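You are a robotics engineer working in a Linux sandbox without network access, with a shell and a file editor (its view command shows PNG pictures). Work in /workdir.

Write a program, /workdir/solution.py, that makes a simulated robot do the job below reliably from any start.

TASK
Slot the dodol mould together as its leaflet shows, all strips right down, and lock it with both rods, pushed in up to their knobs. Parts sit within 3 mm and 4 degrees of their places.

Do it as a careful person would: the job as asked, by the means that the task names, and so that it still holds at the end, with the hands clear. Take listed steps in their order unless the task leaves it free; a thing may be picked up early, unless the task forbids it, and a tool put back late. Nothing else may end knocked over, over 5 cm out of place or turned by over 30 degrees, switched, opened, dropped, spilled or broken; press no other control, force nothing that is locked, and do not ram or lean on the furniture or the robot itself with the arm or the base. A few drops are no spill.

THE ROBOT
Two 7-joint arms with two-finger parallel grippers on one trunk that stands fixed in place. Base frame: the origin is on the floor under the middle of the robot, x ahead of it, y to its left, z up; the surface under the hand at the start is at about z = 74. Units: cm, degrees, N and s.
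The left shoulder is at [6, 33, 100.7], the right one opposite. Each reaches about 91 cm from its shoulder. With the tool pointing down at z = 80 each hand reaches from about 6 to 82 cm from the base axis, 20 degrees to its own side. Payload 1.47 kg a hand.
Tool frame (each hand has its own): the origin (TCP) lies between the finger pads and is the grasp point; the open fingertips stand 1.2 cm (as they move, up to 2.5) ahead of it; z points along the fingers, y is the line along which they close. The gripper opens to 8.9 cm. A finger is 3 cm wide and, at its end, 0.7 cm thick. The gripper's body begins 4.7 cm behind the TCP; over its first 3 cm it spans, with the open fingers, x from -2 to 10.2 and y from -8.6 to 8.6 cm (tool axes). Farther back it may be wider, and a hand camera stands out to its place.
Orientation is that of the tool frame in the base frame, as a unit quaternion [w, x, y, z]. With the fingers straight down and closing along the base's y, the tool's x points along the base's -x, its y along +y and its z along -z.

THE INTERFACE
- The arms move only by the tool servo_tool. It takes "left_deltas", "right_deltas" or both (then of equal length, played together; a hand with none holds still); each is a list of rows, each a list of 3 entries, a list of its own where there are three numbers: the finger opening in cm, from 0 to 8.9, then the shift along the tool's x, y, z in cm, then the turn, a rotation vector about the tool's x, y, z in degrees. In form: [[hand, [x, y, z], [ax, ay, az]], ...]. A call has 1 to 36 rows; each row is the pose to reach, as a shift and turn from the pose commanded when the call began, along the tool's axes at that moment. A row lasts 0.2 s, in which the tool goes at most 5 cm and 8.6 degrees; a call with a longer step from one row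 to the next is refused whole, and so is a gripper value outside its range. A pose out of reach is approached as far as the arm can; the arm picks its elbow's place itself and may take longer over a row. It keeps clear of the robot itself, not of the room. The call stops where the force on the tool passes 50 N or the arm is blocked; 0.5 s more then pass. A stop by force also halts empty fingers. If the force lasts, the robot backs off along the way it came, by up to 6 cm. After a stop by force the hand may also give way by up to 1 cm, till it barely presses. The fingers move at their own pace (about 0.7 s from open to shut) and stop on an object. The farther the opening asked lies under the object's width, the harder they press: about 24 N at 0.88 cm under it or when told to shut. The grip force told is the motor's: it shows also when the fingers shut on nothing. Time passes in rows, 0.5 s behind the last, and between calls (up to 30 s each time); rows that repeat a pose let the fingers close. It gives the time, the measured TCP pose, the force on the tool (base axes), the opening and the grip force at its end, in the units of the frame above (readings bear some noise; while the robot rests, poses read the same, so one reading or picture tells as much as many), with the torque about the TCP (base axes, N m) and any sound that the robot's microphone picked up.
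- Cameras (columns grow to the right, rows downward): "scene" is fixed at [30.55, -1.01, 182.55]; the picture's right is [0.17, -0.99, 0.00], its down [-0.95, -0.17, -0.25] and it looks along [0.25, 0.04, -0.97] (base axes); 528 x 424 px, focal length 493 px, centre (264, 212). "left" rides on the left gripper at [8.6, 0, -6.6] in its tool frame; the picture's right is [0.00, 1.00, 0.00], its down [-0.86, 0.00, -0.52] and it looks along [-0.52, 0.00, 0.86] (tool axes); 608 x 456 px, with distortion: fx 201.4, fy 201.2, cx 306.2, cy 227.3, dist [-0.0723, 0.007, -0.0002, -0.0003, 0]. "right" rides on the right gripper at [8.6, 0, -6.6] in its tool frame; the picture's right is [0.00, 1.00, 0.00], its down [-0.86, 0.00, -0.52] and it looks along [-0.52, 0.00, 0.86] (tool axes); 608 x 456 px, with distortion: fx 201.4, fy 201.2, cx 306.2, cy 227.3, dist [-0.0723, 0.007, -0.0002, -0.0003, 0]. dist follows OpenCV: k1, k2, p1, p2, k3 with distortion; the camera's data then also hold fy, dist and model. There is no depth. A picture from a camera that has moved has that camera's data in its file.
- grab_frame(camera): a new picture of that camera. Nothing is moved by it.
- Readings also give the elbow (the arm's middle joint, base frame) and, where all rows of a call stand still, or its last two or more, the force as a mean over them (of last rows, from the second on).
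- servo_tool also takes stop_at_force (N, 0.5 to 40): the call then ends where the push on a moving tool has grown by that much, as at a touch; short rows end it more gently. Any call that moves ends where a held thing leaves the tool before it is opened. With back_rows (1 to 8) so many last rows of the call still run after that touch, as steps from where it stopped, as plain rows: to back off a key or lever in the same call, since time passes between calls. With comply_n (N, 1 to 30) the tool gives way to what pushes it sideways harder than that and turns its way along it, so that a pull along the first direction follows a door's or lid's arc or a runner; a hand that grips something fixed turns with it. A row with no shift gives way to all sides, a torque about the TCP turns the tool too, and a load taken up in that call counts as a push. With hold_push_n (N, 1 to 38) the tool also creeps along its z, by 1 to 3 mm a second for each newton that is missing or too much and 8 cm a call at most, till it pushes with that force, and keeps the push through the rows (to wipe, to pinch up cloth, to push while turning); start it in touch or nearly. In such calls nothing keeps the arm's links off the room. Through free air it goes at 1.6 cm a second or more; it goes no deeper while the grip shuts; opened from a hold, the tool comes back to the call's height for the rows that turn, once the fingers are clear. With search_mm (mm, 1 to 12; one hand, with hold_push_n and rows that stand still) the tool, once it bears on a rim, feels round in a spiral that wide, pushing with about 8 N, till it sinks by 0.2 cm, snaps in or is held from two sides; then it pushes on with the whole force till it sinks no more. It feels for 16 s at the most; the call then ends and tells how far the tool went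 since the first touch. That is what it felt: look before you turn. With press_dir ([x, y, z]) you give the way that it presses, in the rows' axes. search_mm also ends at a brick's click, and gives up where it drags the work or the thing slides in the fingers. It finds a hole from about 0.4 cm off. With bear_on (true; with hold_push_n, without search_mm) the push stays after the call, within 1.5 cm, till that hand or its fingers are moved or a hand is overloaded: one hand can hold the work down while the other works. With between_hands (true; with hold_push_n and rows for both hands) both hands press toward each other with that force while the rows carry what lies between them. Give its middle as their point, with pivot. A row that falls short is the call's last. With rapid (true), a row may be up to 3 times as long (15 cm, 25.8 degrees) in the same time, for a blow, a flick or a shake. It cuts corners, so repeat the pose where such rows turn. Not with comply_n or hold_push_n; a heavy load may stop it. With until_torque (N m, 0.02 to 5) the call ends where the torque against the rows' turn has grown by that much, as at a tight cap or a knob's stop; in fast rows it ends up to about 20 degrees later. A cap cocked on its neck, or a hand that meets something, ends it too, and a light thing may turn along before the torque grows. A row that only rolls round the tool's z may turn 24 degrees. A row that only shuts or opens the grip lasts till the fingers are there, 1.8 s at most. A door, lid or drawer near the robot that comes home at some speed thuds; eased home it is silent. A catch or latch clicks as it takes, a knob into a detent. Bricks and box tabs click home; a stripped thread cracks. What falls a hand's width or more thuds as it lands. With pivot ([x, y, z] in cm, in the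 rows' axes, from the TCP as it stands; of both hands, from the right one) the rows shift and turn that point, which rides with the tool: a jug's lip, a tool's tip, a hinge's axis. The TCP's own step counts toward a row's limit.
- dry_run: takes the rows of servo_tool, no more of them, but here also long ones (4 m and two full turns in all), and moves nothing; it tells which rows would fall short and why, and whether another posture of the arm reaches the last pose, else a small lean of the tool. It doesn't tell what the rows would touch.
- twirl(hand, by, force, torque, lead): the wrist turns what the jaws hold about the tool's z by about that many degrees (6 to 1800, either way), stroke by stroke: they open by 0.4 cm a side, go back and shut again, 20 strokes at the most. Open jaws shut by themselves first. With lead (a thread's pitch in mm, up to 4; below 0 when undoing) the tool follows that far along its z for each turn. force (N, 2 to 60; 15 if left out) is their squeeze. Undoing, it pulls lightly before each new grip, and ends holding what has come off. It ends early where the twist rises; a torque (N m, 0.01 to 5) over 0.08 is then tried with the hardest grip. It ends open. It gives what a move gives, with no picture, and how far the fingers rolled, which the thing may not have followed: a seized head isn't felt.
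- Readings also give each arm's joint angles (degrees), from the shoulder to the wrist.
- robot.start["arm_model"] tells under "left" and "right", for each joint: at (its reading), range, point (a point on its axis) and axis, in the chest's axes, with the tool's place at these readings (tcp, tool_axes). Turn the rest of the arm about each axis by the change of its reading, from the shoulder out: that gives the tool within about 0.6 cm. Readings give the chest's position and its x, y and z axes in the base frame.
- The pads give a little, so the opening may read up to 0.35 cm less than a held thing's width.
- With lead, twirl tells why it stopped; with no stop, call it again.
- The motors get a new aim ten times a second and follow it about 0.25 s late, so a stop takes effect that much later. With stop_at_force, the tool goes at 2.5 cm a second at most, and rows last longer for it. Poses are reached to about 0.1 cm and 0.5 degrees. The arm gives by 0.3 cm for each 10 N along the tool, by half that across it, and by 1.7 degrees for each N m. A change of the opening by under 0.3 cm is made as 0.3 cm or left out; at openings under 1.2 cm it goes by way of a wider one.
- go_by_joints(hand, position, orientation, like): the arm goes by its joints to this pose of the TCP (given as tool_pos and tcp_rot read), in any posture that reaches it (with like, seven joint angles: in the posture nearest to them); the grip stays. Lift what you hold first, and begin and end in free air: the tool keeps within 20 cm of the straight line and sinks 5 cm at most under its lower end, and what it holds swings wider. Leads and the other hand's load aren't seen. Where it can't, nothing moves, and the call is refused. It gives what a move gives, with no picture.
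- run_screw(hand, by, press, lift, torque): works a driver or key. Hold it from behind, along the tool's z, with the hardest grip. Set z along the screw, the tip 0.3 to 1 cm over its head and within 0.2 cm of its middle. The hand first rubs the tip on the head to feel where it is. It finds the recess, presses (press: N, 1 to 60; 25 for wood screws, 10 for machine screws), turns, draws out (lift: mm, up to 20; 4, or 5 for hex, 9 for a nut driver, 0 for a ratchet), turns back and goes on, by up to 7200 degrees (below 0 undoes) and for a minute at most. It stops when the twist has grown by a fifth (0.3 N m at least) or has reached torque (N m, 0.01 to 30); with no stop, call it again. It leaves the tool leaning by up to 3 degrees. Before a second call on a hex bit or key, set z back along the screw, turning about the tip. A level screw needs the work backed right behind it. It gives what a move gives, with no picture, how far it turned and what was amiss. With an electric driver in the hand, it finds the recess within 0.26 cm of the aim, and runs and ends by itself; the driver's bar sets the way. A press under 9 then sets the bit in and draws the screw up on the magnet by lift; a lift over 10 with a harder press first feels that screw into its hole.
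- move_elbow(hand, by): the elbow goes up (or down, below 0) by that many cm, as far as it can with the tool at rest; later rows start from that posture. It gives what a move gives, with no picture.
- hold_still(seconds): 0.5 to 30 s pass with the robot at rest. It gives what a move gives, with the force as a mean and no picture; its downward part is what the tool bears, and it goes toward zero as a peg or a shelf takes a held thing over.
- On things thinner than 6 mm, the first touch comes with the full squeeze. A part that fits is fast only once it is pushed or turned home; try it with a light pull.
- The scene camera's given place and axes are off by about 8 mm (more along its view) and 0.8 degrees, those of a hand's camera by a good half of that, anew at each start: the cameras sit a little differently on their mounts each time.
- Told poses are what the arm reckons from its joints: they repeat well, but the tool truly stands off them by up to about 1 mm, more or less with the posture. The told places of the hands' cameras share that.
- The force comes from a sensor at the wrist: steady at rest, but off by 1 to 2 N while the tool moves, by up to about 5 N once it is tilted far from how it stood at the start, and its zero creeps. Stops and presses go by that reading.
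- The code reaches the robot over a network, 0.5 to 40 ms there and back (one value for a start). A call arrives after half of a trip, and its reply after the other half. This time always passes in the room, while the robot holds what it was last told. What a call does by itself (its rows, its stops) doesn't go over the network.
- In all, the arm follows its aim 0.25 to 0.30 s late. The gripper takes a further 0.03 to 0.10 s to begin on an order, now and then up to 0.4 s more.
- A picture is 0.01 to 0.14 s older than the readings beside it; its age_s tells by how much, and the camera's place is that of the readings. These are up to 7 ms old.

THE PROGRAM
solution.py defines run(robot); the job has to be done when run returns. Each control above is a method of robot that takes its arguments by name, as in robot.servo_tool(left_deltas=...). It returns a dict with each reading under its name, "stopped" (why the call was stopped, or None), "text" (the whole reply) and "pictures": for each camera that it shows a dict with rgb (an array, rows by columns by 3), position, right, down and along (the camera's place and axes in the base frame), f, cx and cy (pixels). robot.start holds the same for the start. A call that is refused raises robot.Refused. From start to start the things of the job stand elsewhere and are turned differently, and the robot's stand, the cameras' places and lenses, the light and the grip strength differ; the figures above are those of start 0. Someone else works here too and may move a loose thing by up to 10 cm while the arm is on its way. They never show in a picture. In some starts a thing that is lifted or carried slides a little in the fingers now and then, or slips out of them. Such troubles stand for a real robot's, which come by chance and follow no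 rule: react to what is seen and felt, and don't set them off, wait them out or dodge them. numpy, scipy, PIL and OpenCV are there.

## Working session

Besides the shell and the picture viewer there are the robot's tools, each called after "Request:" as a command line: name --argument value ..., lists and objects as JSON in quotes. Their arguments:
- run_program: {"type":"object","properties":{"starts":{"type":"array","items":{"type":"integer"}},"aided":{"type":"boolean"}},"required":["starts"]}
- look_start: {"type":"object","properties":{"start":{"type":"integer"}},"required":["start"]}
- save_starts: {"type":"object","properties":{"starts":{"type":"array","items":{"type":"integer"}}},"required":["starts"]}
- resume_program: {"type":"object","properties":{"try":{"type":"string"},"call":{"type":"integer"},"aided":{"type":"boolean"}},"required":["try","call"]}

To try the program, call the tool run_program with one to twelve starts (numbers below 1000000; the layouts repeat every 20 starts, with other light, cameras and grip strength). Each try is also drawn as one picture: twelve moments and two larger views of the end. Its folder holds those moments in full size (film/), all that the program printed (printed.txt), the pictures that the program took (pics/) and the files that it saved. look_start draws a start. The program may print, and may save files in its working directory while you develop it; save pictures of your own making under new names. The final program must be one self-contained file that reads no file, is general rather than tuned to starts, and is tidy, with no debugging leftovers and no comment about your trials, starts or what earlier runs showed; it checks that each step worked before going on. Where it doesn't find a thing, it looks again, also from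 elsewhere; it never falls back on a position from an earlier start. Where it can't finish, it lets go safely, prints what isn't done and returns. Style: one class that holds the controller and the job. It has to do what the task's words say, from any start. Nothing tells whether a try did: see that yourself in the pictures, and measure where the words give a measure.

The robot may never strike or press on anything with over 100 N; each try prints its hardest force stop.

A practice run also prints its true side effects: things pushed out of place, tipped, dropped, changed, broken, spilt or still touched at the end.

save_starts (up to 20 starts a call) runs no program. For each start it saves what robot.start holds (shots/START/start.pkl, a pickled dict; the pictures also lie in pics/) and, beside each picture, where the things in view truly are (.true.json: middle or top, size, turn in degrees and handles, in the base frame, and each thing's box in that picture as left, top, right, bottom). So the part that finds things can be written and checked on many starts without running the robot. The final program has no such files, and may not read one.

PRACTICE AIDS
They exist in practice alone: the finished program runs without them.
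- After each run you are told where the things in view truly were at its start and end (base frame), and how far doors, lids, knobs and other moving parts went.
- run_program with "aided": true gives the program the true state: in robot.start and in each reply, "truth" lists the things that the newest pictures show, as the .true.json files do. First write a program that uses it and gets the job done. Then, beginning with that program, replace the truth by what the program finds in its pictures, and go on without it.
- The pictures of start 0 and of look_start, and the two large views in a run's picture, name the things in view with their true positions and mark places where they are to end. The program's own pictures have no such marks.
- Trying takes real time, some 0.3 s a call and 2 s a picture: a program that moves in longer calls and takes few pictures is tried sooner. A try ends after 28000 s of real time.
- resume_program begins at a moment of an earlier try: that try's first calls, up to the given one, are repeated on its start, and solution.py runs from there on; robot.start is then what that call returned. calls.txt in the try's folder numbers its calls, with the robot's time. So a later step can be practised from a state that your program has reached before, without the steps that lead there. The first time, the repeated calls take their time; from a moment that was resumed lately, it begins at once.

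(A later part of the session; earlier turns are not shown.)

```bash
cd /workdir; cat src/b_vision.py
```

```text
# ---------------------------------------------------------------- seeing

def camera_pose(picture):
    pose = np.eye(4)
    pose[:3] = np.column_stack([picture[key] for key in ("right", "down", "along", "position")])
    return pose


class View:
    """A hand camera's picture, with the camera's pose and the hands that stand in its way."""

    def __init__(self, picture, hand, mount, hands):
        self.hand, self.hands, self.lens, self.told = hand, hands, picture, camera_pose(picture)
        self.pose = self.told @ mount
        self.image = cv2.GaussianBlur(picture["rgb"].astype(np.float32), (0, 0), 0.6)
        levels = np.log(self.image + 20)
        self.tinted = 200 * (levels - 0.6 * levels.mean(2, keepdims=True))
        self.colours = {}

    def shade(self, points):
        """The typical colour at these points, as redness, yellowness and brightness."""
        points = points[self.sees(points)]
        return np.median(shades(sample(self.image, self.project(points)[0][None])[0]), axis=0)

    def sort_colours(self, plate):
        """Tell how much each pixel looks like each material, given the shade of the base's plate."""
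        red, yellow, bright = np.moveaxis(shades(self.image) - plate.astype(np.float32), -1, 0)
        self.colours = {
            "brown": ramp(red - 0.3 * np.minimum(yellow, 0.1), 0.06, 0.11) * ramp(red, 0.48, 0.36) * ramp(bright, 0, -0.2),
            "red": ramp(red, 0.28, 0.45) * ramp(yellow - red, -0.15, -0.3),
            "white": ramp(yellow + red, -0.13, -0.22) * ramp(bright, -0.55, -0.15),
            "yellow": ramp(yellow - red, 0.03, 0.12) * ramp(bright, -1.0, -0.6),
            "tan": ramp(yellow, -0.13, -0.07) * ramp(red, 0.12, 0.06) * ramp(bright, -0.7, -0.4)}

    def project(self, points):
        """The pixels of these points, and which of them lie in the picture."""
        x, y, z = np.moveaxis(carry(inv(self.pose), points), -1, 0)
        depth = np.maximum(z, np.hypot(x, y) / 2.8)
        x, y = x / depth, y / depth
        k1, k2, p1, p2, k3 = self.lens["dist"]
        r = x * x + y * y
        scale = 1 + r * (k1 + r * (k2 + r * k3))
        u = (x * scale + 2 * p1 * x * y + p2 * (r + 2 * x * x)) * self.lens["f"] + self.lens["cx"]
        v = (y * scale + 2 * p2 * x * y + p1 * (r + 2 * y * y)) * self.lens["fy"] + self.lens["cy"]
        height, width = self.image.shape[:2]
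        return np.stack([u, v], -1), (z > 1) & (u > 4) & (v > 4) & (u < width - 5) & (v < height - 5)

    def sees(self, points, things=()):
        """Which of these points are in the picture and not behind a hand or one of the things."""
        seen = self.project(points)[1]
        for pose, boxes, margin in self.hands + [(t.pose, t.shape.boxes, -0.03) for t in things]:
            seen[seen] = ~hidden(self.pose[:3, 3], points[seen], pose, boxes, margin)
        return seen

    def amount(self, colour, points):
        """How many of these points are in sight and show a colour."""
        return sample(self.colours[colour], self.project(points)[0][None])[0] @ self.sees(points)

    def uncovered(self, things):
        """A mask that is 0 where the picture shows a hand or one of the things."""
        mask = np.ones(self.image.shape[:2], np.float32)
        for pose, boxes, margin in self.hands + [(t.pose, t.shape.boxes, 0.2) for t in things]:
            for low, high in boxes + [[-margin], [margin]]:
                axis = np.argmax(high - low)
                rims = corners([(low, np.where(np.arange(3) == axis, low, high))])
                steps = np.linspace(0, high - low, int(max(high - low) / 3) + 2) * np.eye(3)[axis]
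                pixels, inside = self.project(carry(pose, rims + steps[:, None]))
                for k in np.flatnonzero(inside[:-1].any(1) | inside[1:].any(1)):
                    hull = cv2.convexHull(pixels[k:k + 2].reshape(-1, 2).round().astype(np.int32))
                    cv2.fillConvexPoly(mask, hull, 0)
        return mask


def ramp(values, zero, one):
    return np.clip((values - zero) / (one - zero), 0, 1)


def shades(rgb):
    red, green, blue = np.moveaxis(np.log(rgb + 4), -1, 0)
    return np.stack([red - green, green - blue, green], -1)


def sample(image, pixels, how=cv2.INTER_LINEAR):
    return cv2.remap(image, pixels.astype(np.float32), None, how, borderMode=cv2.BORDER_REPLICATE)


def edge_probes(shape, pose, view, things, searching):
    """For each visible edge point: how it moves with the pose, and the edges that lie across it.

    A rod is round and shiny, so its outline is told by tint more than by brightness.
    """
    eye = carry(inv(pose), view.pose[:3, 3])
    points, tangents = rod_outline(eye) if shape is LOCKING_ROD else (shape.points, shape.tangents)
    seen = view.sees(carry(pose, points), things)
    if shape is not LOCKING_ROD:
        seen &= ~hidden(eye, points + 0.4 * unit(eye - points), np.eye(4), shape.boxes, 0.025)
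    points, tangents = points[seen], tangents[seen]
    pixels = view.project(carry(pose, points))[0]
    flow = (view.project(carry(pose, points[:, None] + 0.01 * np.eye(3)))[0] - pixels[:, None]) / 0.01
    along = np.einsum("ni,nij->nj", tangents, flow)
    clear = np.linalg.norm(along, axis=1) > 2.5
    if clear.sum() < 6:
        return None
    points, pixels, flow, along = points[clear], pixels[clear], flow[clear], unit(along[clear])
    across = along[:, ::-1] * [1, -1]
    by_shift = np.einsum("nij,nj->ni", flow, across)
    slopes = np.hstack([by_shift, np.radians(np.cross(points, by_shift))])

    offsets = np.arange(-49, 50) / 2 if searching else np.arange(-9, 10) / 2
    lines = pixels[:, None] + offsets[:, None] * across[:, None]
    image = view.tinted if shape is LOCKING_ROD else view.image
    before, middle, after = (sample(image, lines + step * along[:, None], cv2.INTER_CUBIC) for step in (-1.2, 0, 1.2))
    profile = (before + middle + after) / 3
    rise = np.linalg.norm(profile[:, 2:] - profile[:, :-2], axis=2)
    slant = np.linalg.norm(after - before, axis=2)[:, 1:-1] / 2.4
    strength = rise ** 2 / (rise ** 2 + 4 * slant ** 2 + 25)
    if searching and shape.colour:
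        match = grey_dilation(sample(view.colours[shape.colour], lines)[:, 1:-1], size=(1, 9))
        strength *= 0.5 + 0.5 * match
    left, right = np.roll(rise, 1, 1), np.roll(rise, -1, 1)
    strength *= (rise >= left) & (rise > right)
    strength[:, [0, -1]] = 0
    places = offsets[1:-1] + 0.25 * np.clip((left - right) / np.minimum(left - 2 * rise + right, -1e-6), -1, 1)
    return slopes, strength, places


def search_step(slopes, strength, start, spread, rng):
    """The change of pose that puts the most points on edges: many random tries climb uphill."""
    chosen = rng.permutation(len(slopes))[:400]
    slopes, strength = slopes[chosen].astype(np.float32), strength[chosen]
    width, rows = strength.shape[1], np.arange(len(chosen)) * strength.shape[1]

    def scores(steps):
        places = np.clip(2 * steps.astype(np.float32) @ slopes.T + width / 2, 0, width - 1).astype(np.int32)
        return 300 * field[rows + places].mean(-1) - 0.5 * np.sum(((steps + start) / spread) ** 2, -1)

    steps = rng.normal(size=(5000, 6)) * spread * rng.uniform(0.3, 1.3, (5000, 1)) - start
    steps[0] = 0
    for blur, kept in ((1.6, 100), (1.2, 60), (1.0, 40), (0.8, 25), (0.6, 12)):
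        bell = -0.5 * (np.arange(-10, 11)[None] / 2 / blur) ** 2
        field = np.exp(grey_dilation(np.log(strength + 0.02), structure=bell)).ravel()
        steps = steps[np.argsort(-scores(steps))[:kept]]
        stride = np.linalg.cholesky(inv(3 * slopes.T @ slopes / len(slopes) / blur ** 2 + np.diag(4 / spread ** 2)))
        for _ in range(2):
            sizes = rng.uniform(0.3, 1.5, (kept, 12, 1)) * (np.arange(12) > 0)[:, None]
            tries = steps[:, None] + sizes * rng.normal(size=(kept, 12, 6)) @ stride.T
            steps = tries[np.arange(kept), scores(tries).argmax(1)]
    return steps[scores(steps).argmax()]


def fit(shape, guess, views, spread, things=(), searches=2):
    """Move a shape from a guessed pose until its edges lie on those in the pictures.

    `spread` is how far off the guess may be, along and about the shape's own axes. The result
    tells the pose, the number of edge points in sight, and the share of them that found an edge.
    """
    pose, spread, rng = guess, np.array(spread, float), np.random.default_rng(0)
    prior = np.diag(1 / spread ** 2)
    for stage in range(searches + 2):
        probes = [edge_probes(shape, pose, view, things, stage < searches) for view in views]
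        if not any(probes):
            return Record(pose=guess, count=0, share=0.0, information=prior)
        slopes, strength, places = map(np.vstack, zip(*filter(None, probes)))
        start, step, rows = untwist(inv(guess) @ pose), np.zeros(6), np.arange(len(slopes))
        if stage < searches:
            step = search_step(slopes, strength, start, spread, rng)
        for tolerance in (1.0, 0.8, 0.6, 0.6):
            misses = places - (slopes @ step)[:, None]
            merit = strength * np.exp(-0.5 * (misses / tolerance / 1.3) ** 2)
            miss, weight = misses[rows, merit.argmax(1)], merit.max(1)
            information = slopes.T @ (slopes * weight[:, None]) / 0.7 ** 2 + prior
            step = step + np.linalg.solve(information, slopes.T @ (weight * miss) / 0.7 ** 2 - prior @ (start + step))
        pose = pose @ twist(step)
    return Record(pose=pose, count=len(weight), share=weight.mean(), information=information)


def calibrate(views, base):
    """From several views of the base: its pose, and how each camera truly sits on its hand."""
    sightings = []
    for view in views:
        found = fit(BASE, base, [view], [0.8, 0.8, 0.7, 0.8, 0.8, 1.5])
        if found.count > 100 and found.share > SURE:
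            doubt = inv(found.information) + np.diag(np.repeat([0.04, 0.08], 3) ** 2)
            sightings.append((view, inv(found.pose) @ view.pose, np.linalg.cholesky(inv(doubt)).T))
    if any(sum(view.hand == hand for view, _, _ in sightings) < 3 for hand in HANDS):
        raise Setback("the cameras did not see the base well enough")

    def unpack(steps):
        return base @ twist(steps[:6]), dict(zip(HANDS, map(twist, steps[6:].reshape(2, 6))))

    def misfits(steps):
        pose, mounts = unpack(steps)
        return np.concatenate([steps / np.r_[3, 3, 0.1, 0.1, 0.1, 3, [0.5] * 12]] + [
            weights @ untwist(seen @ inv(view.told @ mounts[view.hand]) @ pose)
            for view, seen, weights in sightings])
    best = least_squares(misfits, np.zeros(18), loss="soft_l1", f_scale=2)
    log('calibration', len(sightings), np.linalg.norm(best.fun[18:].reshape(-1, 6), axis=1))  #DEV
    return unpack(best.x)


def colour_volume(views, colour, grid, known):
    """How well the pictures agree on a colour at each point of a grid, known things left out."""
    total, weight = 0, 0.25
    for view in views:
        pixels, inside = view.project(grid)
        pixels = pixels.reshape(-1, grid.shape[2], 2)
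        free = sample(view.uncovered([t for t in known if colour in t.shape.pattern]), pixels)
        worth = free.reshape(inside.shape) * inside * (25 / np.linalg.norm(grid - view.pose[:3, 3], axis=-1)) ** 2
        total, weight = total + worth * sample(view.colours[colour], pixels).reshape(inside.shape), weight + worth
    return (total / weight).astype(np.float32)


def likely_places(shape, views, middle, known):
    """Level poses at which a shape's pattern of colours fits the table best, the best first."""
    xs, ys = middle[0] + np.arange(-33, 27, GRID), middle[1] + np.arange(-66, 66, GRID)
    heights = middle[2] + np.array(shape.heights)
    grid = np.stack(np.meshgrid(heights, xs, ys, indexing="ij"), -1)[..., [1, 2, 0]]
    volumes = {colour: colour_volume(views, colour, grid, known) for colour in shape.pattern}
    maps = {colour: volume.max(0) ** 2 for colour, volume in volumes.items()}
    offsets = np.stack(np.meshgrid(*[np.arange(-70, 71) * GRID] * 2, [0], indexing="ij"), -1)[:, :, 0]
    headings, scores = np.arange(0, 360 if shape is LOCKING_ROD else 180, 2.5), []
    for heading in headings:
        x, y = np.moveaxis(carry(turn(z=-heading), offsets), -1, 0)[:2]
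        score = 0
        for colour, patches in shape.pattern.items():
            kernel = 0
            for weight, (x0, x1), (y0, y1) in patches:
                patch = ramp(np.minimum(x - x0, x1 - x), -GRID / 2, GRID / 2) * ramp(
                    np.minimum(y - y0, y1 - y), -GRID / 2, GRID / 2)
                kernel = kernel + weight * patch / patch.sum()
            score = score + cv2.filter2D(maps[colour], -1, kernel.astype(np.float32), borderType=cv2.BORDER_CONSTANT)
        scores.append(score)
    best, heading_at = np.max(scores, 0), headings[np.argmax(scores, 0)]
    while best.max() > 0.15:
        cell = np.unravel_index(best.argmax(), best.shape)
        pose = shift(xs[cell[0]], ys[cell[1]]) @ turn(z=heading_at[cell])
        x, y = np.moveaxis(carry(inv(pose), grid[0]), -1, 0)[:2]
        best[(np.abs(x) < 8) & (np.abs(y) < 1.8)] = 0
        on_line = (np.abs(x) < 8.5) & (np.abs(y) < 0.4)
        columns = next(iter(volumes.values()))[:, on_line] ** 4 + 1e-9
        slope, level = np.polyfit(x[on_line], heights @ columns / columns.sum(0), 1, w=columns.max(0) ** 0.25)
        yield pose @ shift(z=level) @ turn(y=-np.degrees(np.arctan(slope)))


def postures(shape, place):
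    """The ways in which a shape may lie at a place, each with the doubt that is left about it."""
    if shape is BASE:
        return [(on_table(place) @ turn(z=angle), [1.2, 1.2, 0.5, 0.5, 0.5, 2.5]) for angle in (0, 90)]
    if shape is LOCKING_ROD:
        return [(place, [0.7, 0.4, 0.8, 0.01, 3, 1.5])]
    sinks = {"white": (1.4, 0.2), "brown": (0.2, 1.0)}[shape.colour]
    return [(shift(z=-sinks[quarter % 2]) @ place @ turn(x=90 * quarter), [0.9, 0.6, 0.6, 12, 2.5, 2.5])
            for quarter in range(4)]


def colour_support(shape, pose, views, things):
    """How much of a part's surface is in sight, and the share of that which shows its colour."""
    points, normals, areas = shape.skin
    if shape.colour == "white":
        areas = areas * (normals @ pose[2, :3] > 0.6)
    seen_area = good_area = 1e-6
    for view in views:
        eye = carry(inv(pose), view.pose[:3, 3])
        facing = dot(normals, unit(eye - points))[:, 0] * areas
        seen = (facing > 0) & view.sees(carry(pose, points), things)
        if shape is not LOCKING_ROD:
            seen &= ~hidden(eye, points, np.eye(4), shape.boxes, 0)
        if seen.any():
            pixels = view.project(carry(pose, points[seen]))[0]
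            seen_area += facing[seen].sum()
            good_area += facing[seen] @ sample(view.colours[shape.colour], pixels[None])[0]
    return seen_area, good_area / seen_area


def measure(shape, guess, views, spread, things=(), searches=2):
    """Fit a shape, and judge by its edges and its colour whether it is really there.

    It is `sure` if both agree. It is `likely`, which will do for a thing that is expected there,
    if its edges are clear although shadow has taken its colour.
    """
    found = fit(shape, guess, views, spread, things, searches)
    area, found.coloured = colour_support(shape, found.pose, views, things) if shape.colour else (1, 1)
    found.shape, found.merit = shape, area * (found.coloured - 0.5) * found.share ** 2
    in_sight = found.count > 22 * min(len(views), 2)
    found.sure = in_sight and found.share > SURE and found.coloured > 0.55
    found.likely = found.sure or in_sight and found.share > 0.62 - 0.6 * min(found.coloured, 0.33)
    return found


def remeasure(part, views, things):
    """Measure a part near its known pose. A strip may well lie level, and right on the table."""
    if part.shape is LOCKING_ROD:
        upright = 0.15 if len(views) < 4 else 1
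        spread = 0.3 * np.where(np.abs(part.pose[2, :3]) > 0.7, upright, 1)
        return measure(part.shape, part.pose, views, [*spread, 0.01, upright, 1], things)
    tries = [measure(part.shape, part.pose, views, [0.4, 0.3, 0.3, 6, 1.5, 1.5], things),
             measure(part.shape, levelled(part.pose), views, [0.4, 0.3, 0.3, 1, 0.7, 0.7], things)]
    found, points = max(tries, key=lambda one: one.share), corners(part.shape.boxes)
    bedded = shift(z=TABLE - underside(levelled(found.pose), part.shape.boxes)) @ levelled(found.pose)
    if np.abs(carry(bedded, points) - carry(found.pose, points)).max() < 0.48:
        found.pose = bedded
    return found


def measure_held(shape, tool, place, views, things):
    """Measure a part between the fingers, in which it may have slid or swung from its known place."""
    squeezed = np.abs(place[1, :3])
    spread = np.r_[0.7 - 0.5 * squeezed, 0.8 + 2.5 * squeezed]
    spread[3] *= 0.01 if shape is LOCKING_ROD else 1
    swings = (0, 6, -6, 13, -13, 22, -22)
    tries = [measure(shape, tool @ turn(y=swing) @ place, views, spread, things) for swing in swings]
    best = tries[np.argmax([one.likely + one.share - 0.03 * bool(swing) for one, swing in zip(tries, swings)])]
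    if np.linalg.norm(untwist(inv(tool @ place) @ best.pose)[3:]) > 3:
        return measure(shape, best.pose, views, spread, things, 1)
    return best


def overlap(one, other):
    """Whether two things would have to fill the same space."""
    cores = [np.array([[boxes[:, 0].min(0), boxes[:, 1].max(0)]]) for boxes in (one.shape.boxes, other.shape.boxes)]
    parallel = abs(one.pose[:3, 0] @ other.pose[:3, 0]) > 0.95
    return parallel and clearance(one.pose, cores[0], other.pose, cores[1])[0] < -0.25


def find(shapes, number, views, middle, known):
    """Search the table for a number of things of these shapes, which share their colours."""
    tries = [measure(shape, guess, views, spread, known, 3) for shape in shapes
             for place in islice(likely_places(shape, views, middle, known), number + 1)
             for guess, spread in postures(shape, place)]
    DEBUG(tries)  #DEV
    found = []
    for best in sorted(tries, key=lambda one: -one.merit):
        if best.sure and not any(overlap(best, other) for other in found):
            found.append(best)
    return found[:number]
```

```bash
cd /workdir; cat sum.sh; ls runs/022_start52 runs/022_start52/film; grep -v "pic \|view \|  base " runs/022_start52/log.txt | tail -120
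```

```text
#!/bin/sh
# short digest of runs: ./sum.sh 018
for d in /workdir/runs/$1*; do echo "== $d"; grep -E 'SETB|DRAG|TOUCH|LAY|RESULT|bearing' $d/log.txt | cut -c1-130 | head -${2:-12}; echo "lowered: $(grep lowered $d/log.txt | awk '{printf "%s ",$3}') adv: $(grep advanced $d/log.txt | awk '{printf "%s ",$4}') $(tail -1 $d/log.txt)"; done
runs/022_start52:
calls.txt
film
film.png
log.txt
pics
printed.txt
solution.py
views.pkl

runs/022_start52/film:
00_0s.png
01_25s.png
02_52s.png
03_119s.png
04_155s.png
05_199s.png
06_263s.png
07_343s.png
08_426s.png
09_607s.png
10_752s.png
11_910s.png
587.2   survey long divider [53.95 12.64 77.5 ] yaw 97.9 tilt 0 share 0.00 BAD [-0.05  0.04 -2.3 ] tilt 0
587.2   survey short wall [54.92 22.13 77.5 ] yaw 7.9 tilt 0 share 0.00 BAD [-0.08  0.03 -3.9 ] tilt 1
587.2   survey short wall [ 54.08 -20.36  76.73] yaw 178.1 tilt 90 share 0.45 
587.2   survey short divider [ 53.89 -17.44  76.94] yaw 178.3 tilt 0 share 0.65 BAD [-0.31 -0.04  0.04] tilt 0
587.2   survey short divider [ 53.71 -26.63  76.98] yaw 178.4 tilt 1 share 0.64 BAD [-0.29 -0.03  0.08] tilt 0
587.2   survey short divider [54.22 -8.23 76.9 ] yaw 178.3 tilt 0 share 0.58 BAD [-0.18 -0.03 -0.  ] tilt 0
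587.2   survey rod [50.52 32.99 75.73] yaw -1.0 tilt 0 share 0.53 BAD [0.22 0.09 0.13] tilt 0
587.2   survey rod [50.5  36.72 75.69] yaw -1.1 tilt 0 share 0.52 BAD [0.2  0.12 0.09] tilt 0
587.2 DRAG short wall [-0.03 -1.    0.  ]
587.2 TOUCH right [ 54.08 -20.36  84.23 180.     0.     0.  ] 4.496095398132663
610.6    astray right [-0.01  0.08 -0.71 -0.23 -0.23 -0.23] stopped in row 17 (right hand): the force on the tool changed by as much as was asked; the commanded pose now lies on the row's line, as far along as the tool got [0.0, -0.3, 0.1] 0.0
613.0    astray right [ 0.06 -0.26  0.01  0.23  0.23 -0.11] None [-0.4, 3.2, 5.1] 0.0
614.1    astray right [-0.13  0.24  0.35 -0.23 -0.23  0.11] None [-0.1, -0.2, -0.6] 0.0
614.1 SETBACK a short wall had to be drawn into the open
615.1    astray left [-0.06  0.17 -0.06  0.17  0.04 -0.05] None [2.1, -1.7, 0.3] 8.88
615.1 UNWIND left [58.1, -38.2, -100.1, 113.0, -8.6, 59.1, -85.3]
622.4    unwound [-6.4, 5.5, -10.4, 108.3, 1.3, 66.4, -17.2]
658.5    misfit 163 0.26 0.33 [ 0.24 -0.13 -0.01  0.24 -0.22 -0.12]
658.5    misfit 217 0.21 0.03 [ 0.38 -0.05 -0.21  0.38 -0.06 -0.14]
658.5    misfit 184 0.19 0.03 [ 0.34 -0.06 -0.24  0.34 -0.05 -0.21]
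658.5    misfit 173 0.17 0.03 [-0.17 -0.08 -0.24 -0.18 -0.03 -0.24]
658.5    misfit 269 0.35 0.00 [ 0.47  0.1  -0.1   0.47  0.12 -0.13]
658.5    misfit 263 0.31 0.00 [ 0.14 -0.09 -0.08  0.14 -0.32 -0.12]
658.5   survey base [56.13 13.01 74.  ] yaw 7.7 tilt 0 share 0.00 
658.5   survey long wall [63.09 13.96 77.5 ] yaw 97.7 tilt 0 share 0.00 BAD [-0.01 -0.04 -2.3 ] tilt 1
658.5   survey long wall [49.18 12.07 77.5 ] yaw 97.7 tilt 0 share 0.00 BAD [-0.02  0.07 -6.  ] tilt 0
658.5   survey long divider [58.37 13.32 77.5 ] yaw 97.7 tilt 0 share 0.00 BAD [-0.03  0.12 -2.3 ] tilt 2
658.5   survey long divider [53.9  12.71 77.5 ] yaw 97.7 tilt 0 share 0.00 BAD [-0.    0.11 -5.8 ] tilt 0
658.5   survey short wall [54.88 22.2  77.5 ] yaw 7.7 tilt 0 share 0.00 BAD [-0.12  0.1  -3.9 ] tilt 1
658.5   survey short wall [ 54.21 -21.01  76.72] yaw 178.1 tilt 91 share 0.48 
658.5   survey short divider [ 54.24 -17.46  76.91] yaw 178.3 tilt 0 share 0.62 
658.5   survey short divider [ 53.79 -26.66  76.96] yaw 178.4 tilt 1 share 0.62 BAD [-0.21  0.04  0.06] tilt 0
658.5   survey short divider [54.47 -8.26 76.88] yaw 178.4 tilt 0 share 0.55 
658.5   survey rod [50.38 33.08 75.68] yaw -0.9 tilt 0 share 0.54 BAD [0.08 0.18 0.08] tilt 0
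658.5   survey rod [50.4  36.8  75.69] yaw -1.2 tilt 0 share 0.50 BAD [0.1  0.2  0.09] tilt 0
658.5 DRAG short wall [-0.03 -1.    0.  ]
658.5 TOUCH right [ 54.21 -21.01  84.22 180.     0.     0.  ] 4.4909496623214835
681.7    astray right [ 0.03  0.01 -0.69  0.11  0.11  0.34] stopped in row 18 (right hand): the force on the tool changed by as much as was asked; the commanded pose now lies on the row's line, as far along as the tool got [-0.1, -0.2, 0.3] 0.0
684.1    astray right [ 0.18 -0.21 -0.01  0.12  0.23 -0.11] None [0.1, 2.0, 4.6] 0.0
685.3    astray right [-0.15  0.19  0.28 -0.12 -0.11  0.11] None [0.2, -0.5, -0.4] 0.0
685.3 SETBACK a short wall had to be drawn into the open
726.1    misfit 195 0.27 0.33 [ 0.05 -0.29  0.15  0.05 -0.43 -0.11]
726.1    misfit 238 0.19 0.05 [ 0.06  0.08 -0.14  0.06 -0.02 -0.07]
726.1    misfit 248 0.18 0.04 [ 0.04 -0.04 -0.2   0.04  0.03 -0.41]
726.1    misfit 183 0.16 0.04 [ 0.07 -0.1  -0.23  0.07 -0.03 -0.26]
726.1    misfit 285 0.39 0.01 [ 0.91  0.2  -0.19  0.91  0.26 -0.09]
726.1    misfit 321 0.37 0.00 [ 0.26 -0.23 -0.07  0.26 -0.23 -0.06]
726.1   survey base [56.22 13.   74.  ] yaw 8.0 tilt 0 share 0.00 
726.1   survey long wall [63.17 13.97 77.5 ] yaw 98.0 tilt 0 share 0.00 BAD [ 0.07 -0.03 -2.3 ] tilt 1
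726.1   survey long wall [49.27 12.03 77.5 ] yaw 98.0 tilt 0 share 0.00 BAD [ 0.07  0.03 -6.  ] tilt 0
726.1   survey long divider [58.45 13.31 77.5 ] yaw 98.0 tilt 0 share 0.00 BAD [-0.05  0.01 -2.3 ] tilt 0
726.1   survey long divider [53.98 12.69 77.5 ] yaw 98.0 tilt 0 share 0.00 BAD [-0.02  0.09 -2.3 ] tilt 0
726.1   survey short wall [54.94 22.18 77.5 ] yaw 8.0 tilt 0 share 0.00 BAD [-0.06  0.08 -3.9 ] tilt 1
726.1   survey short wall [ 54.19 -22.91  76.77] yaw 175.5 tilt 90 share 0.48 BAD [-0.21 -0.01  0.07] tilt 90
726.1   survey short divider [ 53.76 -26.68  76.99] yaw 178.3 tilt 0 share 0.65 BAD [-0.24  0.02  0.09] tilt 0
726.1   survey short divider [54.17 -8.29 76.89] yaw 178.3 tilt 0 share 0.57 BAD [-0.23  0.01 -0.01] tilt 0
726.1   survey short divider [ 53.89 -17.49  76.93] yaw 178.3 tilt 0 share 0.57 BAD [-0.31  0.01  0.03] tilt 0
726.1   survey rod [50.66 33.02 75.75] yaw -0.8 tilt 0 share 0.53 BAD [0.36 0.12 0.15] tilt 0
726.1   survey rod [50.38 36.75 75.7 ] yaw -1.0 tilt 1 share 0.50 
726.1 DRAG short wall [ 0.08  1.   -0.  ]
726.1 TOUCH right [ 54.19 -22.91  84.27 180.     0.     0.  ] 4.49626177698055
748.5    astray right [ 0.05 -0.05 -0.66 -0.11 -0.23 -0.23] stopped in row 18 (right hand): the force on the tool changed by as much as was asked; the commanded pose now lies on the row's line, as far along as the tool got [0.0, -0.4, -0.1] 0.0
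751.1    astray right [ 0.05  0.19  0.   -0.11  0.11  0.23] None [-0.6, -3.3, 5.2] 0.0
752.3    astray right [-0.14 -0.14  0.29  0.11  0.   -0.23] None [0.1, -0.2, -0.2] 0.0
752.3 SETBACK a short wall had to be drawn into the open
758.6 UNWIND right [141.8, -20.4, -123.9, 117.6, -21.4, 52.9, 29.3]
764.6    unwound [-6.5, 5.5, -10.1, 108.2, 1.0, 66.5, -16.9]
797.9    misfit 174 0.27 0.31 [-0.26 -0.15 -0.11 -0.26 -0.14 -0.13]
797.9    misfit 187 0.20 0.04 [ 0.22 -0.02 -0.07  0.21 -0.08 -0.73]
797.9    misfit 187 0.18 0.02 [-0.46 -0.04 -0.18 -0.46 -0.03 -0.2 ]
797.9    misfit 159 0.16 0.03 [ 0.14  0.   -0.23  0.14 -0.02 -0.18]
797.9    misfit 225 0.38 0.01 [ 0.85 -0.05 -0.32  0.84  0.25 -0.17]
797.9    misfit 302 0.34 0.00 [ 0.32 -0.23 -0.22  0.32 -0.15 -0.  ]
797.9   survey base [56.13 12.96 74.  ] yaw 7.7 tilt 0 share 0.00 
797.9   survey long wall [63.09 13.9  77.5 ] yaw 97.7 tilt 0 share 0.00 BAD [-0.01 -0.1  -2.3 ] tilt 1
797.9   survey long wall [49.17 12.01 77.5 ] yaw 97.7 tilt 0 share 0.00 BAD [-0.03  0.01 -6.  ] tilt 0
797.9   survey long divider [58.37 13.26 77.5 ] yaw 97.7 tilt 0 share 0.00 BAD [-0.03  0.06 -2.3 ] tilt 2
797.9   survey long divider [53.9  12.65 77.5 ] yaw 97.7 tilt 0 share 0.00 BAD [-0.    0.05 -5.8 ] tilt 0
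797.9   survey short wall [54.88 22.14 77.5 ] yaw 7.7 tilt 0 share 0.00 BAD [-0.12  0.04 -3.9 ] tilt 1
797.9   survey short wall [ 54.43 -21.15  76.72] yaw 178.0 tilt 90 share 0.49 
797.9   survey short divider [ 54.19 -17.47  76.92] yaw 178.3 tilt 0 share 0.65 
797.9   survey short divider [ 53.83 -26.66  76.96] yaw 178.3 tilt 0 share 0.65 
797.9   survey short divider [54.29 -8.25 76.88] yaw 178.3 tilt 0 share 0.56 
797.9   survey rod [50.5  33.01 75.7 ] yaw -0.8 tilt 0 share 0.53 BAD [0.2  0.11 0.1 ] tilt 0
797.9   survey rod [50.52 36.73 75.72] yaw -1.2 tilt 0 share 0.53 BAD [0.22 0.13 0.12] tilt 0
797.9 DRAG short wall [-0.03 -1.    0.  ]
797.9 TOUCH right [ 54.43 -21.15  84.22 180.     0.     0.  ] 4.499170552123882
821.0    astray right [-0.05 -0.02 -0.74 -0.11 -0.    0.11] stopped in row 18 (right hand): the force on the tool changed by as much as was asked; the commanded pose now lies on the row's line, as far along as the tool got [-0.2, -0.5, 0.4] 0.0
823.6    astray right [ 0.09 -0.2   0.03  0.34 -0.   -0.11] None [-0.9, 2.4, 5.6] 0.0
824.8    astray right [-0.11  0.19  0.24 -0.23  0.11 -0.11] None [0.2, -0.2, -0.4] 0.0
824.8 SETBACK a short wall had to be drawn into the open
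857.1 UNWIND right [91.1, 10.5, -52.1, 126.3, -31.3, 40.6, 93.0]
864.7    unwound [-4.4, 5.3, -12.3, 108.7, 1.2, 65.9, -17.1]
872.6    misfit 219 0.26 0.33 [-0.17 -0.08  0.49 -0.17 -0.16  0.42]
872.6    misfit 200 0.16 0.03 [-0.21 -0.05 -0.18 -0.21  0.   -0.18]
872.6    misfit 229 0.15 0.04 [-0.18  0.08  0.   -0.19 -0.03 -0.38]
872.6    misfit 179 0.20 0.02 [-0.21 -0.04 -0.25 -0.21 -0.05 -0.24]
872.6    misfit 295 0.35 0.00 [ 0.74  0.16 -0.13  0.74  0.09 -0.14]
872.6    misfit 304 0.37 0.00 [ 0.17 -0.14 -0.3   0.17 -0.39 -0.09]
872.6   survey base [56.13 13.03 74.  ] yaw 7.8 tilt 0 share 0.00 
872.6   survey long wall [63.08 13.99 77.5 ] yaw 97.8 tilt 0 share 0.00 BAD [-0.02 -0.01 -2.3 ] tilt 1
872.6   survey long wall [49.18 12.07 77.5 ] yaw 97.8 tilt 0 share 0.00 BAD [-0.02  0.07 -6.  ] tilt 0
872.6   survey long divider [58.36 13.34 77.5 ] yaw 97.8 tilt 0 share 0.00 BAD [-0.04  0.14 -2.3 ] tilt 2
872.6   survey long divider [53.9  12.72 77.5 ] yaw 97.8 tilt 0 share 0.00 BAD [-0.    0.12 -5.8 ] tilt 0
872.6   survey short wall [54.87 22.21 77.5 ] yaw 7.8 tilt 0 share 0.00 BAD [-0.13  0.11 -3.9 ] tilt 1
872.6   survey short wall [ 54.42 -22.73  76.74] yaw 178.1 tilt 90 share 0.46 
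872.6   survey short divider [ 53.88 -17.42  76.92] yaw 178.4 tilt 0 share 0.59 BAD [-0.32 -0.02  0.02] tilt 0
872.6   survey short divider [ 53.79 -26.61  76.98] yaw 178.4 tilt 0 share 0.60 BAD [-0.21 -0.01  0.08] tilt 0
872.6   survey short divider [54.18 -8.18 76.89] yaw 178.3 tilt 1 share 0.55 BAD [-0.22  0.02 -0.01] tilt 0
872.6   survey rod [50.33 36.76 75.65] yaw -0.9 tilt 1 share 0.53 
872.6   survey rod [50.7  33.08 75.75] yaw -0.9 tilt 0 share 0.54 BAD [0.4  0.18 0.15] tilt 0
872.6 DRAG short wall [ 0.03  1.   -0.  ]
872.6 TOUCH right [ 54.42 -22.73  84.24 180.     0.     0.  ] 4.494144436733286
892.9    astray right [-0.17 -0.01 -0.02  0.11 -0.11 -0.34] None [0.2, -0.4, -0.5] 0.0
896.9    astray right [-0.02 -0.02 -0.71  0.11 -0.11  0.23] stopped in row 18 (right hand): the force on the tool changed by as much as was asked; the commanded pose now lies on the row's line, as far along as the tool got [-0.8, -0.4, 1.4] 0.0
900.5    astray right [-0.03  0.06  0.31  0.    0.   -0.  ] None [0.1, -0.3, -0.7] 0.0
900.5 SETBACK a short wall had to be drawn into the open
909.5    astray right [ 0.08 -0.13 -0.13 -0.34 -0.11 -0.11] None [0.1, -0.4, -0.6] 0.0
909.5 RESULT ['short wall', 'short divider', 'short divider', 'short divider', 'rod', 'rod']
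909.5 cpu 170
```

View /workdir/runs/022_start52/film.png

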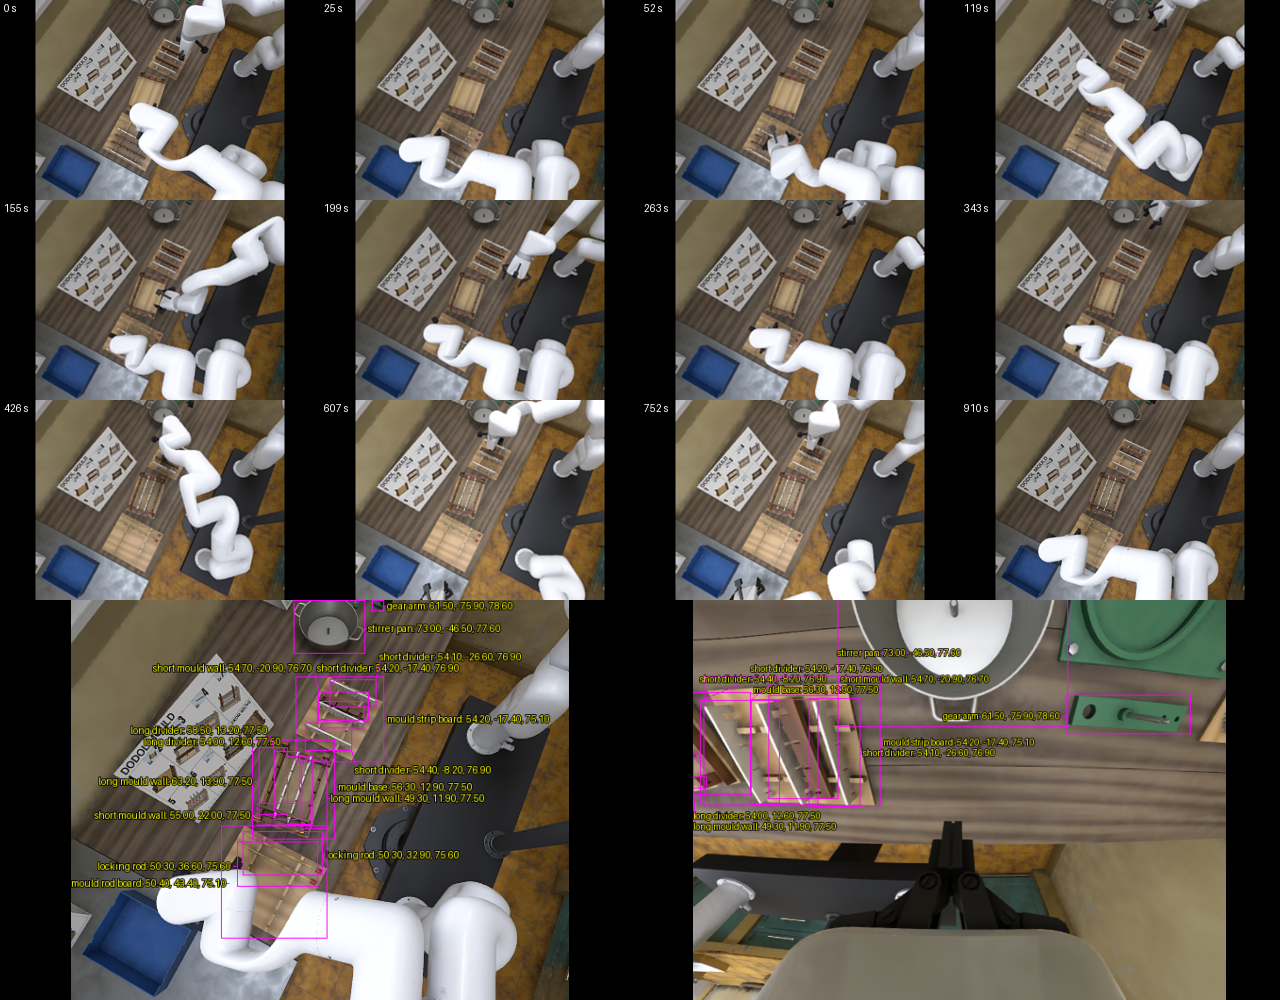

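```bash
cd /workdir; for f in runs/01[3-9]*/log.txt runs/02*/log.txt; do if grep -q slipped $f; then echo "== $f"; grep -v "pic \|view \|  base " $f | grep -B3 slipped | cut -c1-150 | grep -v "^--" | grep -E "lifted|slipped|astray|HANDOVER|handed|sight|line" | cut -c1-110; fi; done | head -90
```

```text
== runs/014_start16/log.txt
206.1    astray left [-0.01  0.06 -0.09  0.1  -0.01 -0.15] stopped in row 3 (left hand): the held thing left t
206.1 SETBACK a long divider slipped out of the fingers
== runs/015_start16/log.txt
258.6    astray left [ 0.14 -0.03  0.08 -0.05 -0.12  0.23] stopped in row 3 (left hand): the held thing left t
258.6 SETBACK a long divider slipped out of the fingers
== runs/015_start5/log.txt
470.1    astray right [ 0.01 -0.01 -0.01 -0.15  0.01 -0.19] stopped in row 3 (right hand): the held thing left
470.1 SETBACK a short divider slipped out of the fingers
== runs/022_start44/log.txt
276.8    lifted 0.99 [-0.5, 0.0, -0.2] [-0.02, -0.07, -0.01]
280.9    astray left [-0.1  -0.06  0.13 -0.34  0.34  0.11] None [-0.1, -0.1, 0.5] 8.87
283.3    astray right [-6.6  34.27 -1.97 -0.31 -7.   -7.31] stopped in row 9 (right hand): the held thing left
283.3 SETBACK a short wall slipped out of the fingers
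== runs/022_start52/log.txt
196.3    lifted 0.52 [0.0, 0.7, -0.5] [-0.1, -0.01, -0.01]
198.5    astray left [-27.92   2.29  -0.97  -1.66  -1.02 -54.07] stopped in row 9 (left hand): the held thing 
198.5 SETBACK a long divider slipped out of the fingers
271.8    astray left [-0.01  0.01  0.01 -0.1   0.05 -0.23] stopped in row 3 (left hand): the held thing left t
271.8 SETBACK a long divider slipped out of the fingers
472.3    lifted 1.0 [0.0, -0.4, -0.7] [0.05, 0.0, 0.01]
474.0    astray right [-4.66 14.08 -1.02 -0.67 -1.78  3.82] stopped in row 6 (right hand): the held thing left
474.0 SETBACK a short wall slipped out of the fingers
== runs/022_start54/log.txt
162.7    astray left [ 0.07 -0.04 -0.04  0.12  0.09  0.02] stopped in row 3 (left hand): the held thing left t
162.7 SETBACK a long wall slipped out of the fingers
502.3    astray right [ 0.15  0.06 -0.05  0.01 -0.   -0.41] None [0.2, -0.2, 0.4] 2.04
504.9    astray right [ 0.01 -0.09 -0.03 -0.11 -0.    0.11] stopped in row 3 (right hand): the held thing left
504.9 SETBACK a short divider slipped out of the fingers
== runs/022_start55/log.txt
124.7    lifted 1.0 [-0.1, 0.2, -0.7] [-0.04, 0.0, 0.0]
125.9    astray left [ 25.99 -13.87  -8.33  19.28   0.78  73.91] stopped in row 4 (left hand): the held thing 
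125.9 SETBACK a long wall slipped out of the fingers
244.7    lifted 1.0 [0.1, 0.1, -0.9] [-0.02, 0.01, -0.01]
255.2    astray left [ 0.05  0.    0.1   0.07 -0.62  0.16] stopped in row 21 (left hand): the held thing left 
255.2 SETBACK a long wall slipped out of the fingers
534.0    astray right [-0.01 -0.03  0.01  0.05 -0.14 -0.02] stopped in row 3 (right hand): the held thing left
534.0 SETBACK a short wall slipped out of the fingers
```

```bash
cd /workdir; for f in runs/01[8-9]*/log.txt runs/02*/log.txt; do if grep -q slipped $f; then echo "== $f"; awk '/PICK/{p=$0} /slipped/{print "before:", p; want=1; next} want&&/PICK|DRAG/{print " after:", $0; want=0}' $f | cut -c1-150; fi; done | head -90
```

```text
== runs/022_start44/log.txt
before: 261.3 PICK short wall [ 58.56 -47.49  75.7 ] right [ -4.64   0.     2.8  180.     0.     0.  ]
 after: 321.3 PICK short wall [ 57.37 -34.36  77.76] right [ -4.64   0.     2.8  180.     0.     0.  ]
== runs/022_start52/log.txt
before: 182.6 PICK long divider [50.44 53.62 76.9 ] left [  0.    0.    2.3 180.    0.    0. ]
 after: 239.1 PICK long divider [50.31 40.78 76.85] left [ -0.   -0.    2.3   0.  180.    0. ]
before: 239.1 PICK long divider [50.31 40.78 76.85] left [ -0.   -0.    2.3   0.  180.    0. ]
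 after: 316.3 PICK long divider [50.28 40.91 76.83] left [ -2.32  -0.     2.3    0.   180.     0.  ]
before: 457.2 PICK short wall [ 53.9  -22.02  76.98] right [ -0.   -0.    2.8   0.  180.    0. ]
 after: 512.3 DRAG short wall [-0. -1.  0.]
== runs/022_start54/log.txt
before: 147.5 PICK long wall [63.55 40.23 76.88] left [  0.    0.    2.3 180.    0.    0. ]
 after: 203.7 PICK long wall [63.63 40.31 76.88] left [  2.32   0.     2.3  180.     0.     0.  ]
before: 492.1 PICK short divider [ 64.17 -31.96  76.94] right [  0.    0.    2.3 180.    0.    0. ]
 after: 545.3 PICK short divider [ 64.22 -32.05  77.02] right [ -4.64   0.     2.3  180.     0.     0.  ]
== runs/022_start55/log.txt
before:  80.6 PICK long wall [52.03 29.04 76.82] left [  0.34   0.     2.21 178.46   0.   -23.49]
 after: 170.8 PICK long wall [52.92 41.21 75.7 ] left [ -0.34  -0.     2.21   0.   165.     0.  ]
before: 230.9 PICK long wall [52.1  28.94 76.85] left [  0.    0.    2.3 180.    0.    0. ]
 after: 300.5 PICK long wall [46.67  2.21 75.93] left [ -0.48  -2.06   0.    15.7  119.27 119.27]
before: 521.4 PICK short wall [ 51.53 -26.7   76.82] right [ -0.   -0.    2.8   0.  180.    0. ]
 after: 575.4 PICK short wall [ 51.52 -26.6   76.84] right [ -4.64  -0.     2.8    0.   180.     0.  ]
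```

```bash
cd /workdir; for f in runs/022*/log.txt runs/019*/log.txt; do awk -v f=$f '/PICK/{p=$3" "$4} /line up/{l=$0} /lowered/{ if ($3>0.3) print substr(f,6,11), p, l, "|", $0}' $f | sed 's/  */ /g' | cut -c1-190; done
```

```text
022_start41 long wall 130.3 line up [-0.08 0.06 -0.01 -0.26 0.13 -0.35] | 134.7 lowered 1.62 [-0.2, 0.7, -0.5] [-0.02, 0.0, 0.04]
022_start44 short wall 368.6 line up [-0.54 -0.39 0.3 -0.17 -1.94 -0.24] | 373.5 lowered 3.58 [-0.6, 0.3, 0.4] [-0.08, -0.04, 0.01]
022_start44 short wall 380.2 line up [-0.7 -0.45 0.07 0.02 -0.98 -0.4 ] | 385.7 lowered 3.47 [-0.5, 0.1, 0.6] [-0.05, -0.07, 0.0]
022_start44 short wall 392.3 line up [-0.42 -0.24 0. 0.03 -0.27 -0.36] | 397.4 lowered 3.43 [-0.4, 0.2, 0.3] [-0.06, -0.09, 0.0]
022_start44 short wall 475.3 line up [-0.08 0.03 0.02 -0.7 -0.2 -0.04] | 481.7 lowered 1.33 [-0.2, 0.1, -0.1] [-0.03, -0.02, 0.01]
022_start51 long wall 187.8 line up [ 0.06 -0.01 0.01 0.02 -0.38 -0.23] | 190.5 lowered 0.80 [0.0, 1.4, 0.6] [-0.17, -0.04, 0.01]
022_start52 long divider 368.6 line up [-0.01 -0.05 -0.1 0.08 0.13 0.37] | 373.1 lowered 1.36 [-0.8, 1.1, -0.9] [-0.16, -0.12, -0.01]
022_start54 short wall 378.4 line up [-0.05 -0.05 0. 0.18 0.04 0.45] | 381.8 lowered 1.52 [-1.3, -0.9, 0.5] [0.04, -0.07, -0.02]
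022_start55 long wall 392.5 line up [ 0.08 0.02 0.01 -0.09 -0.28 -0.08] | 396.7 lowered 1.10 [-0.8, -0.4, 0.1] [0.04, -0.05, 0.04]
022_start56 short wall 311.4 line up [ 0.15 0.03 -0.15 0.58 -0.01 0.09] | 317.5 lowered 1.86 [0.4, 0.1, 0.0] [0.0, 0.07, -0.01]
022_start58 short wall 386.0 line up [-0.08 0.06 0.05 -0.24 0.12 0.02] | 391.2 lowered 0.57 [0.8, 0.2, 0.5] [-0.06, 0.23, 0.0]
019_start40 long wall 143.0 line up [-0.02 0.02 -0.04 0.38 0.05 0.13] | 145.9 lowered 0.69 [0.0, 0.1, -0.1] [0.01, -0.02, 0.01]
019_start46 short divider 375.7 line up [-0.02 -0.05 0.07 -0.23 0.26 0.27] | 381.2 lowered 1.43 [-0.7, -0.6, -0.6] [-0.01, -0.08, -0.04]
019_start47 short wall 307.9 line up [ 0.05 0.1 -0.03 0.23 0.22 -0.25] | 314.3 lowered 1.53 [-0.5, 0.5, 0.0] [-0.09, -0.05, 0.0]
```

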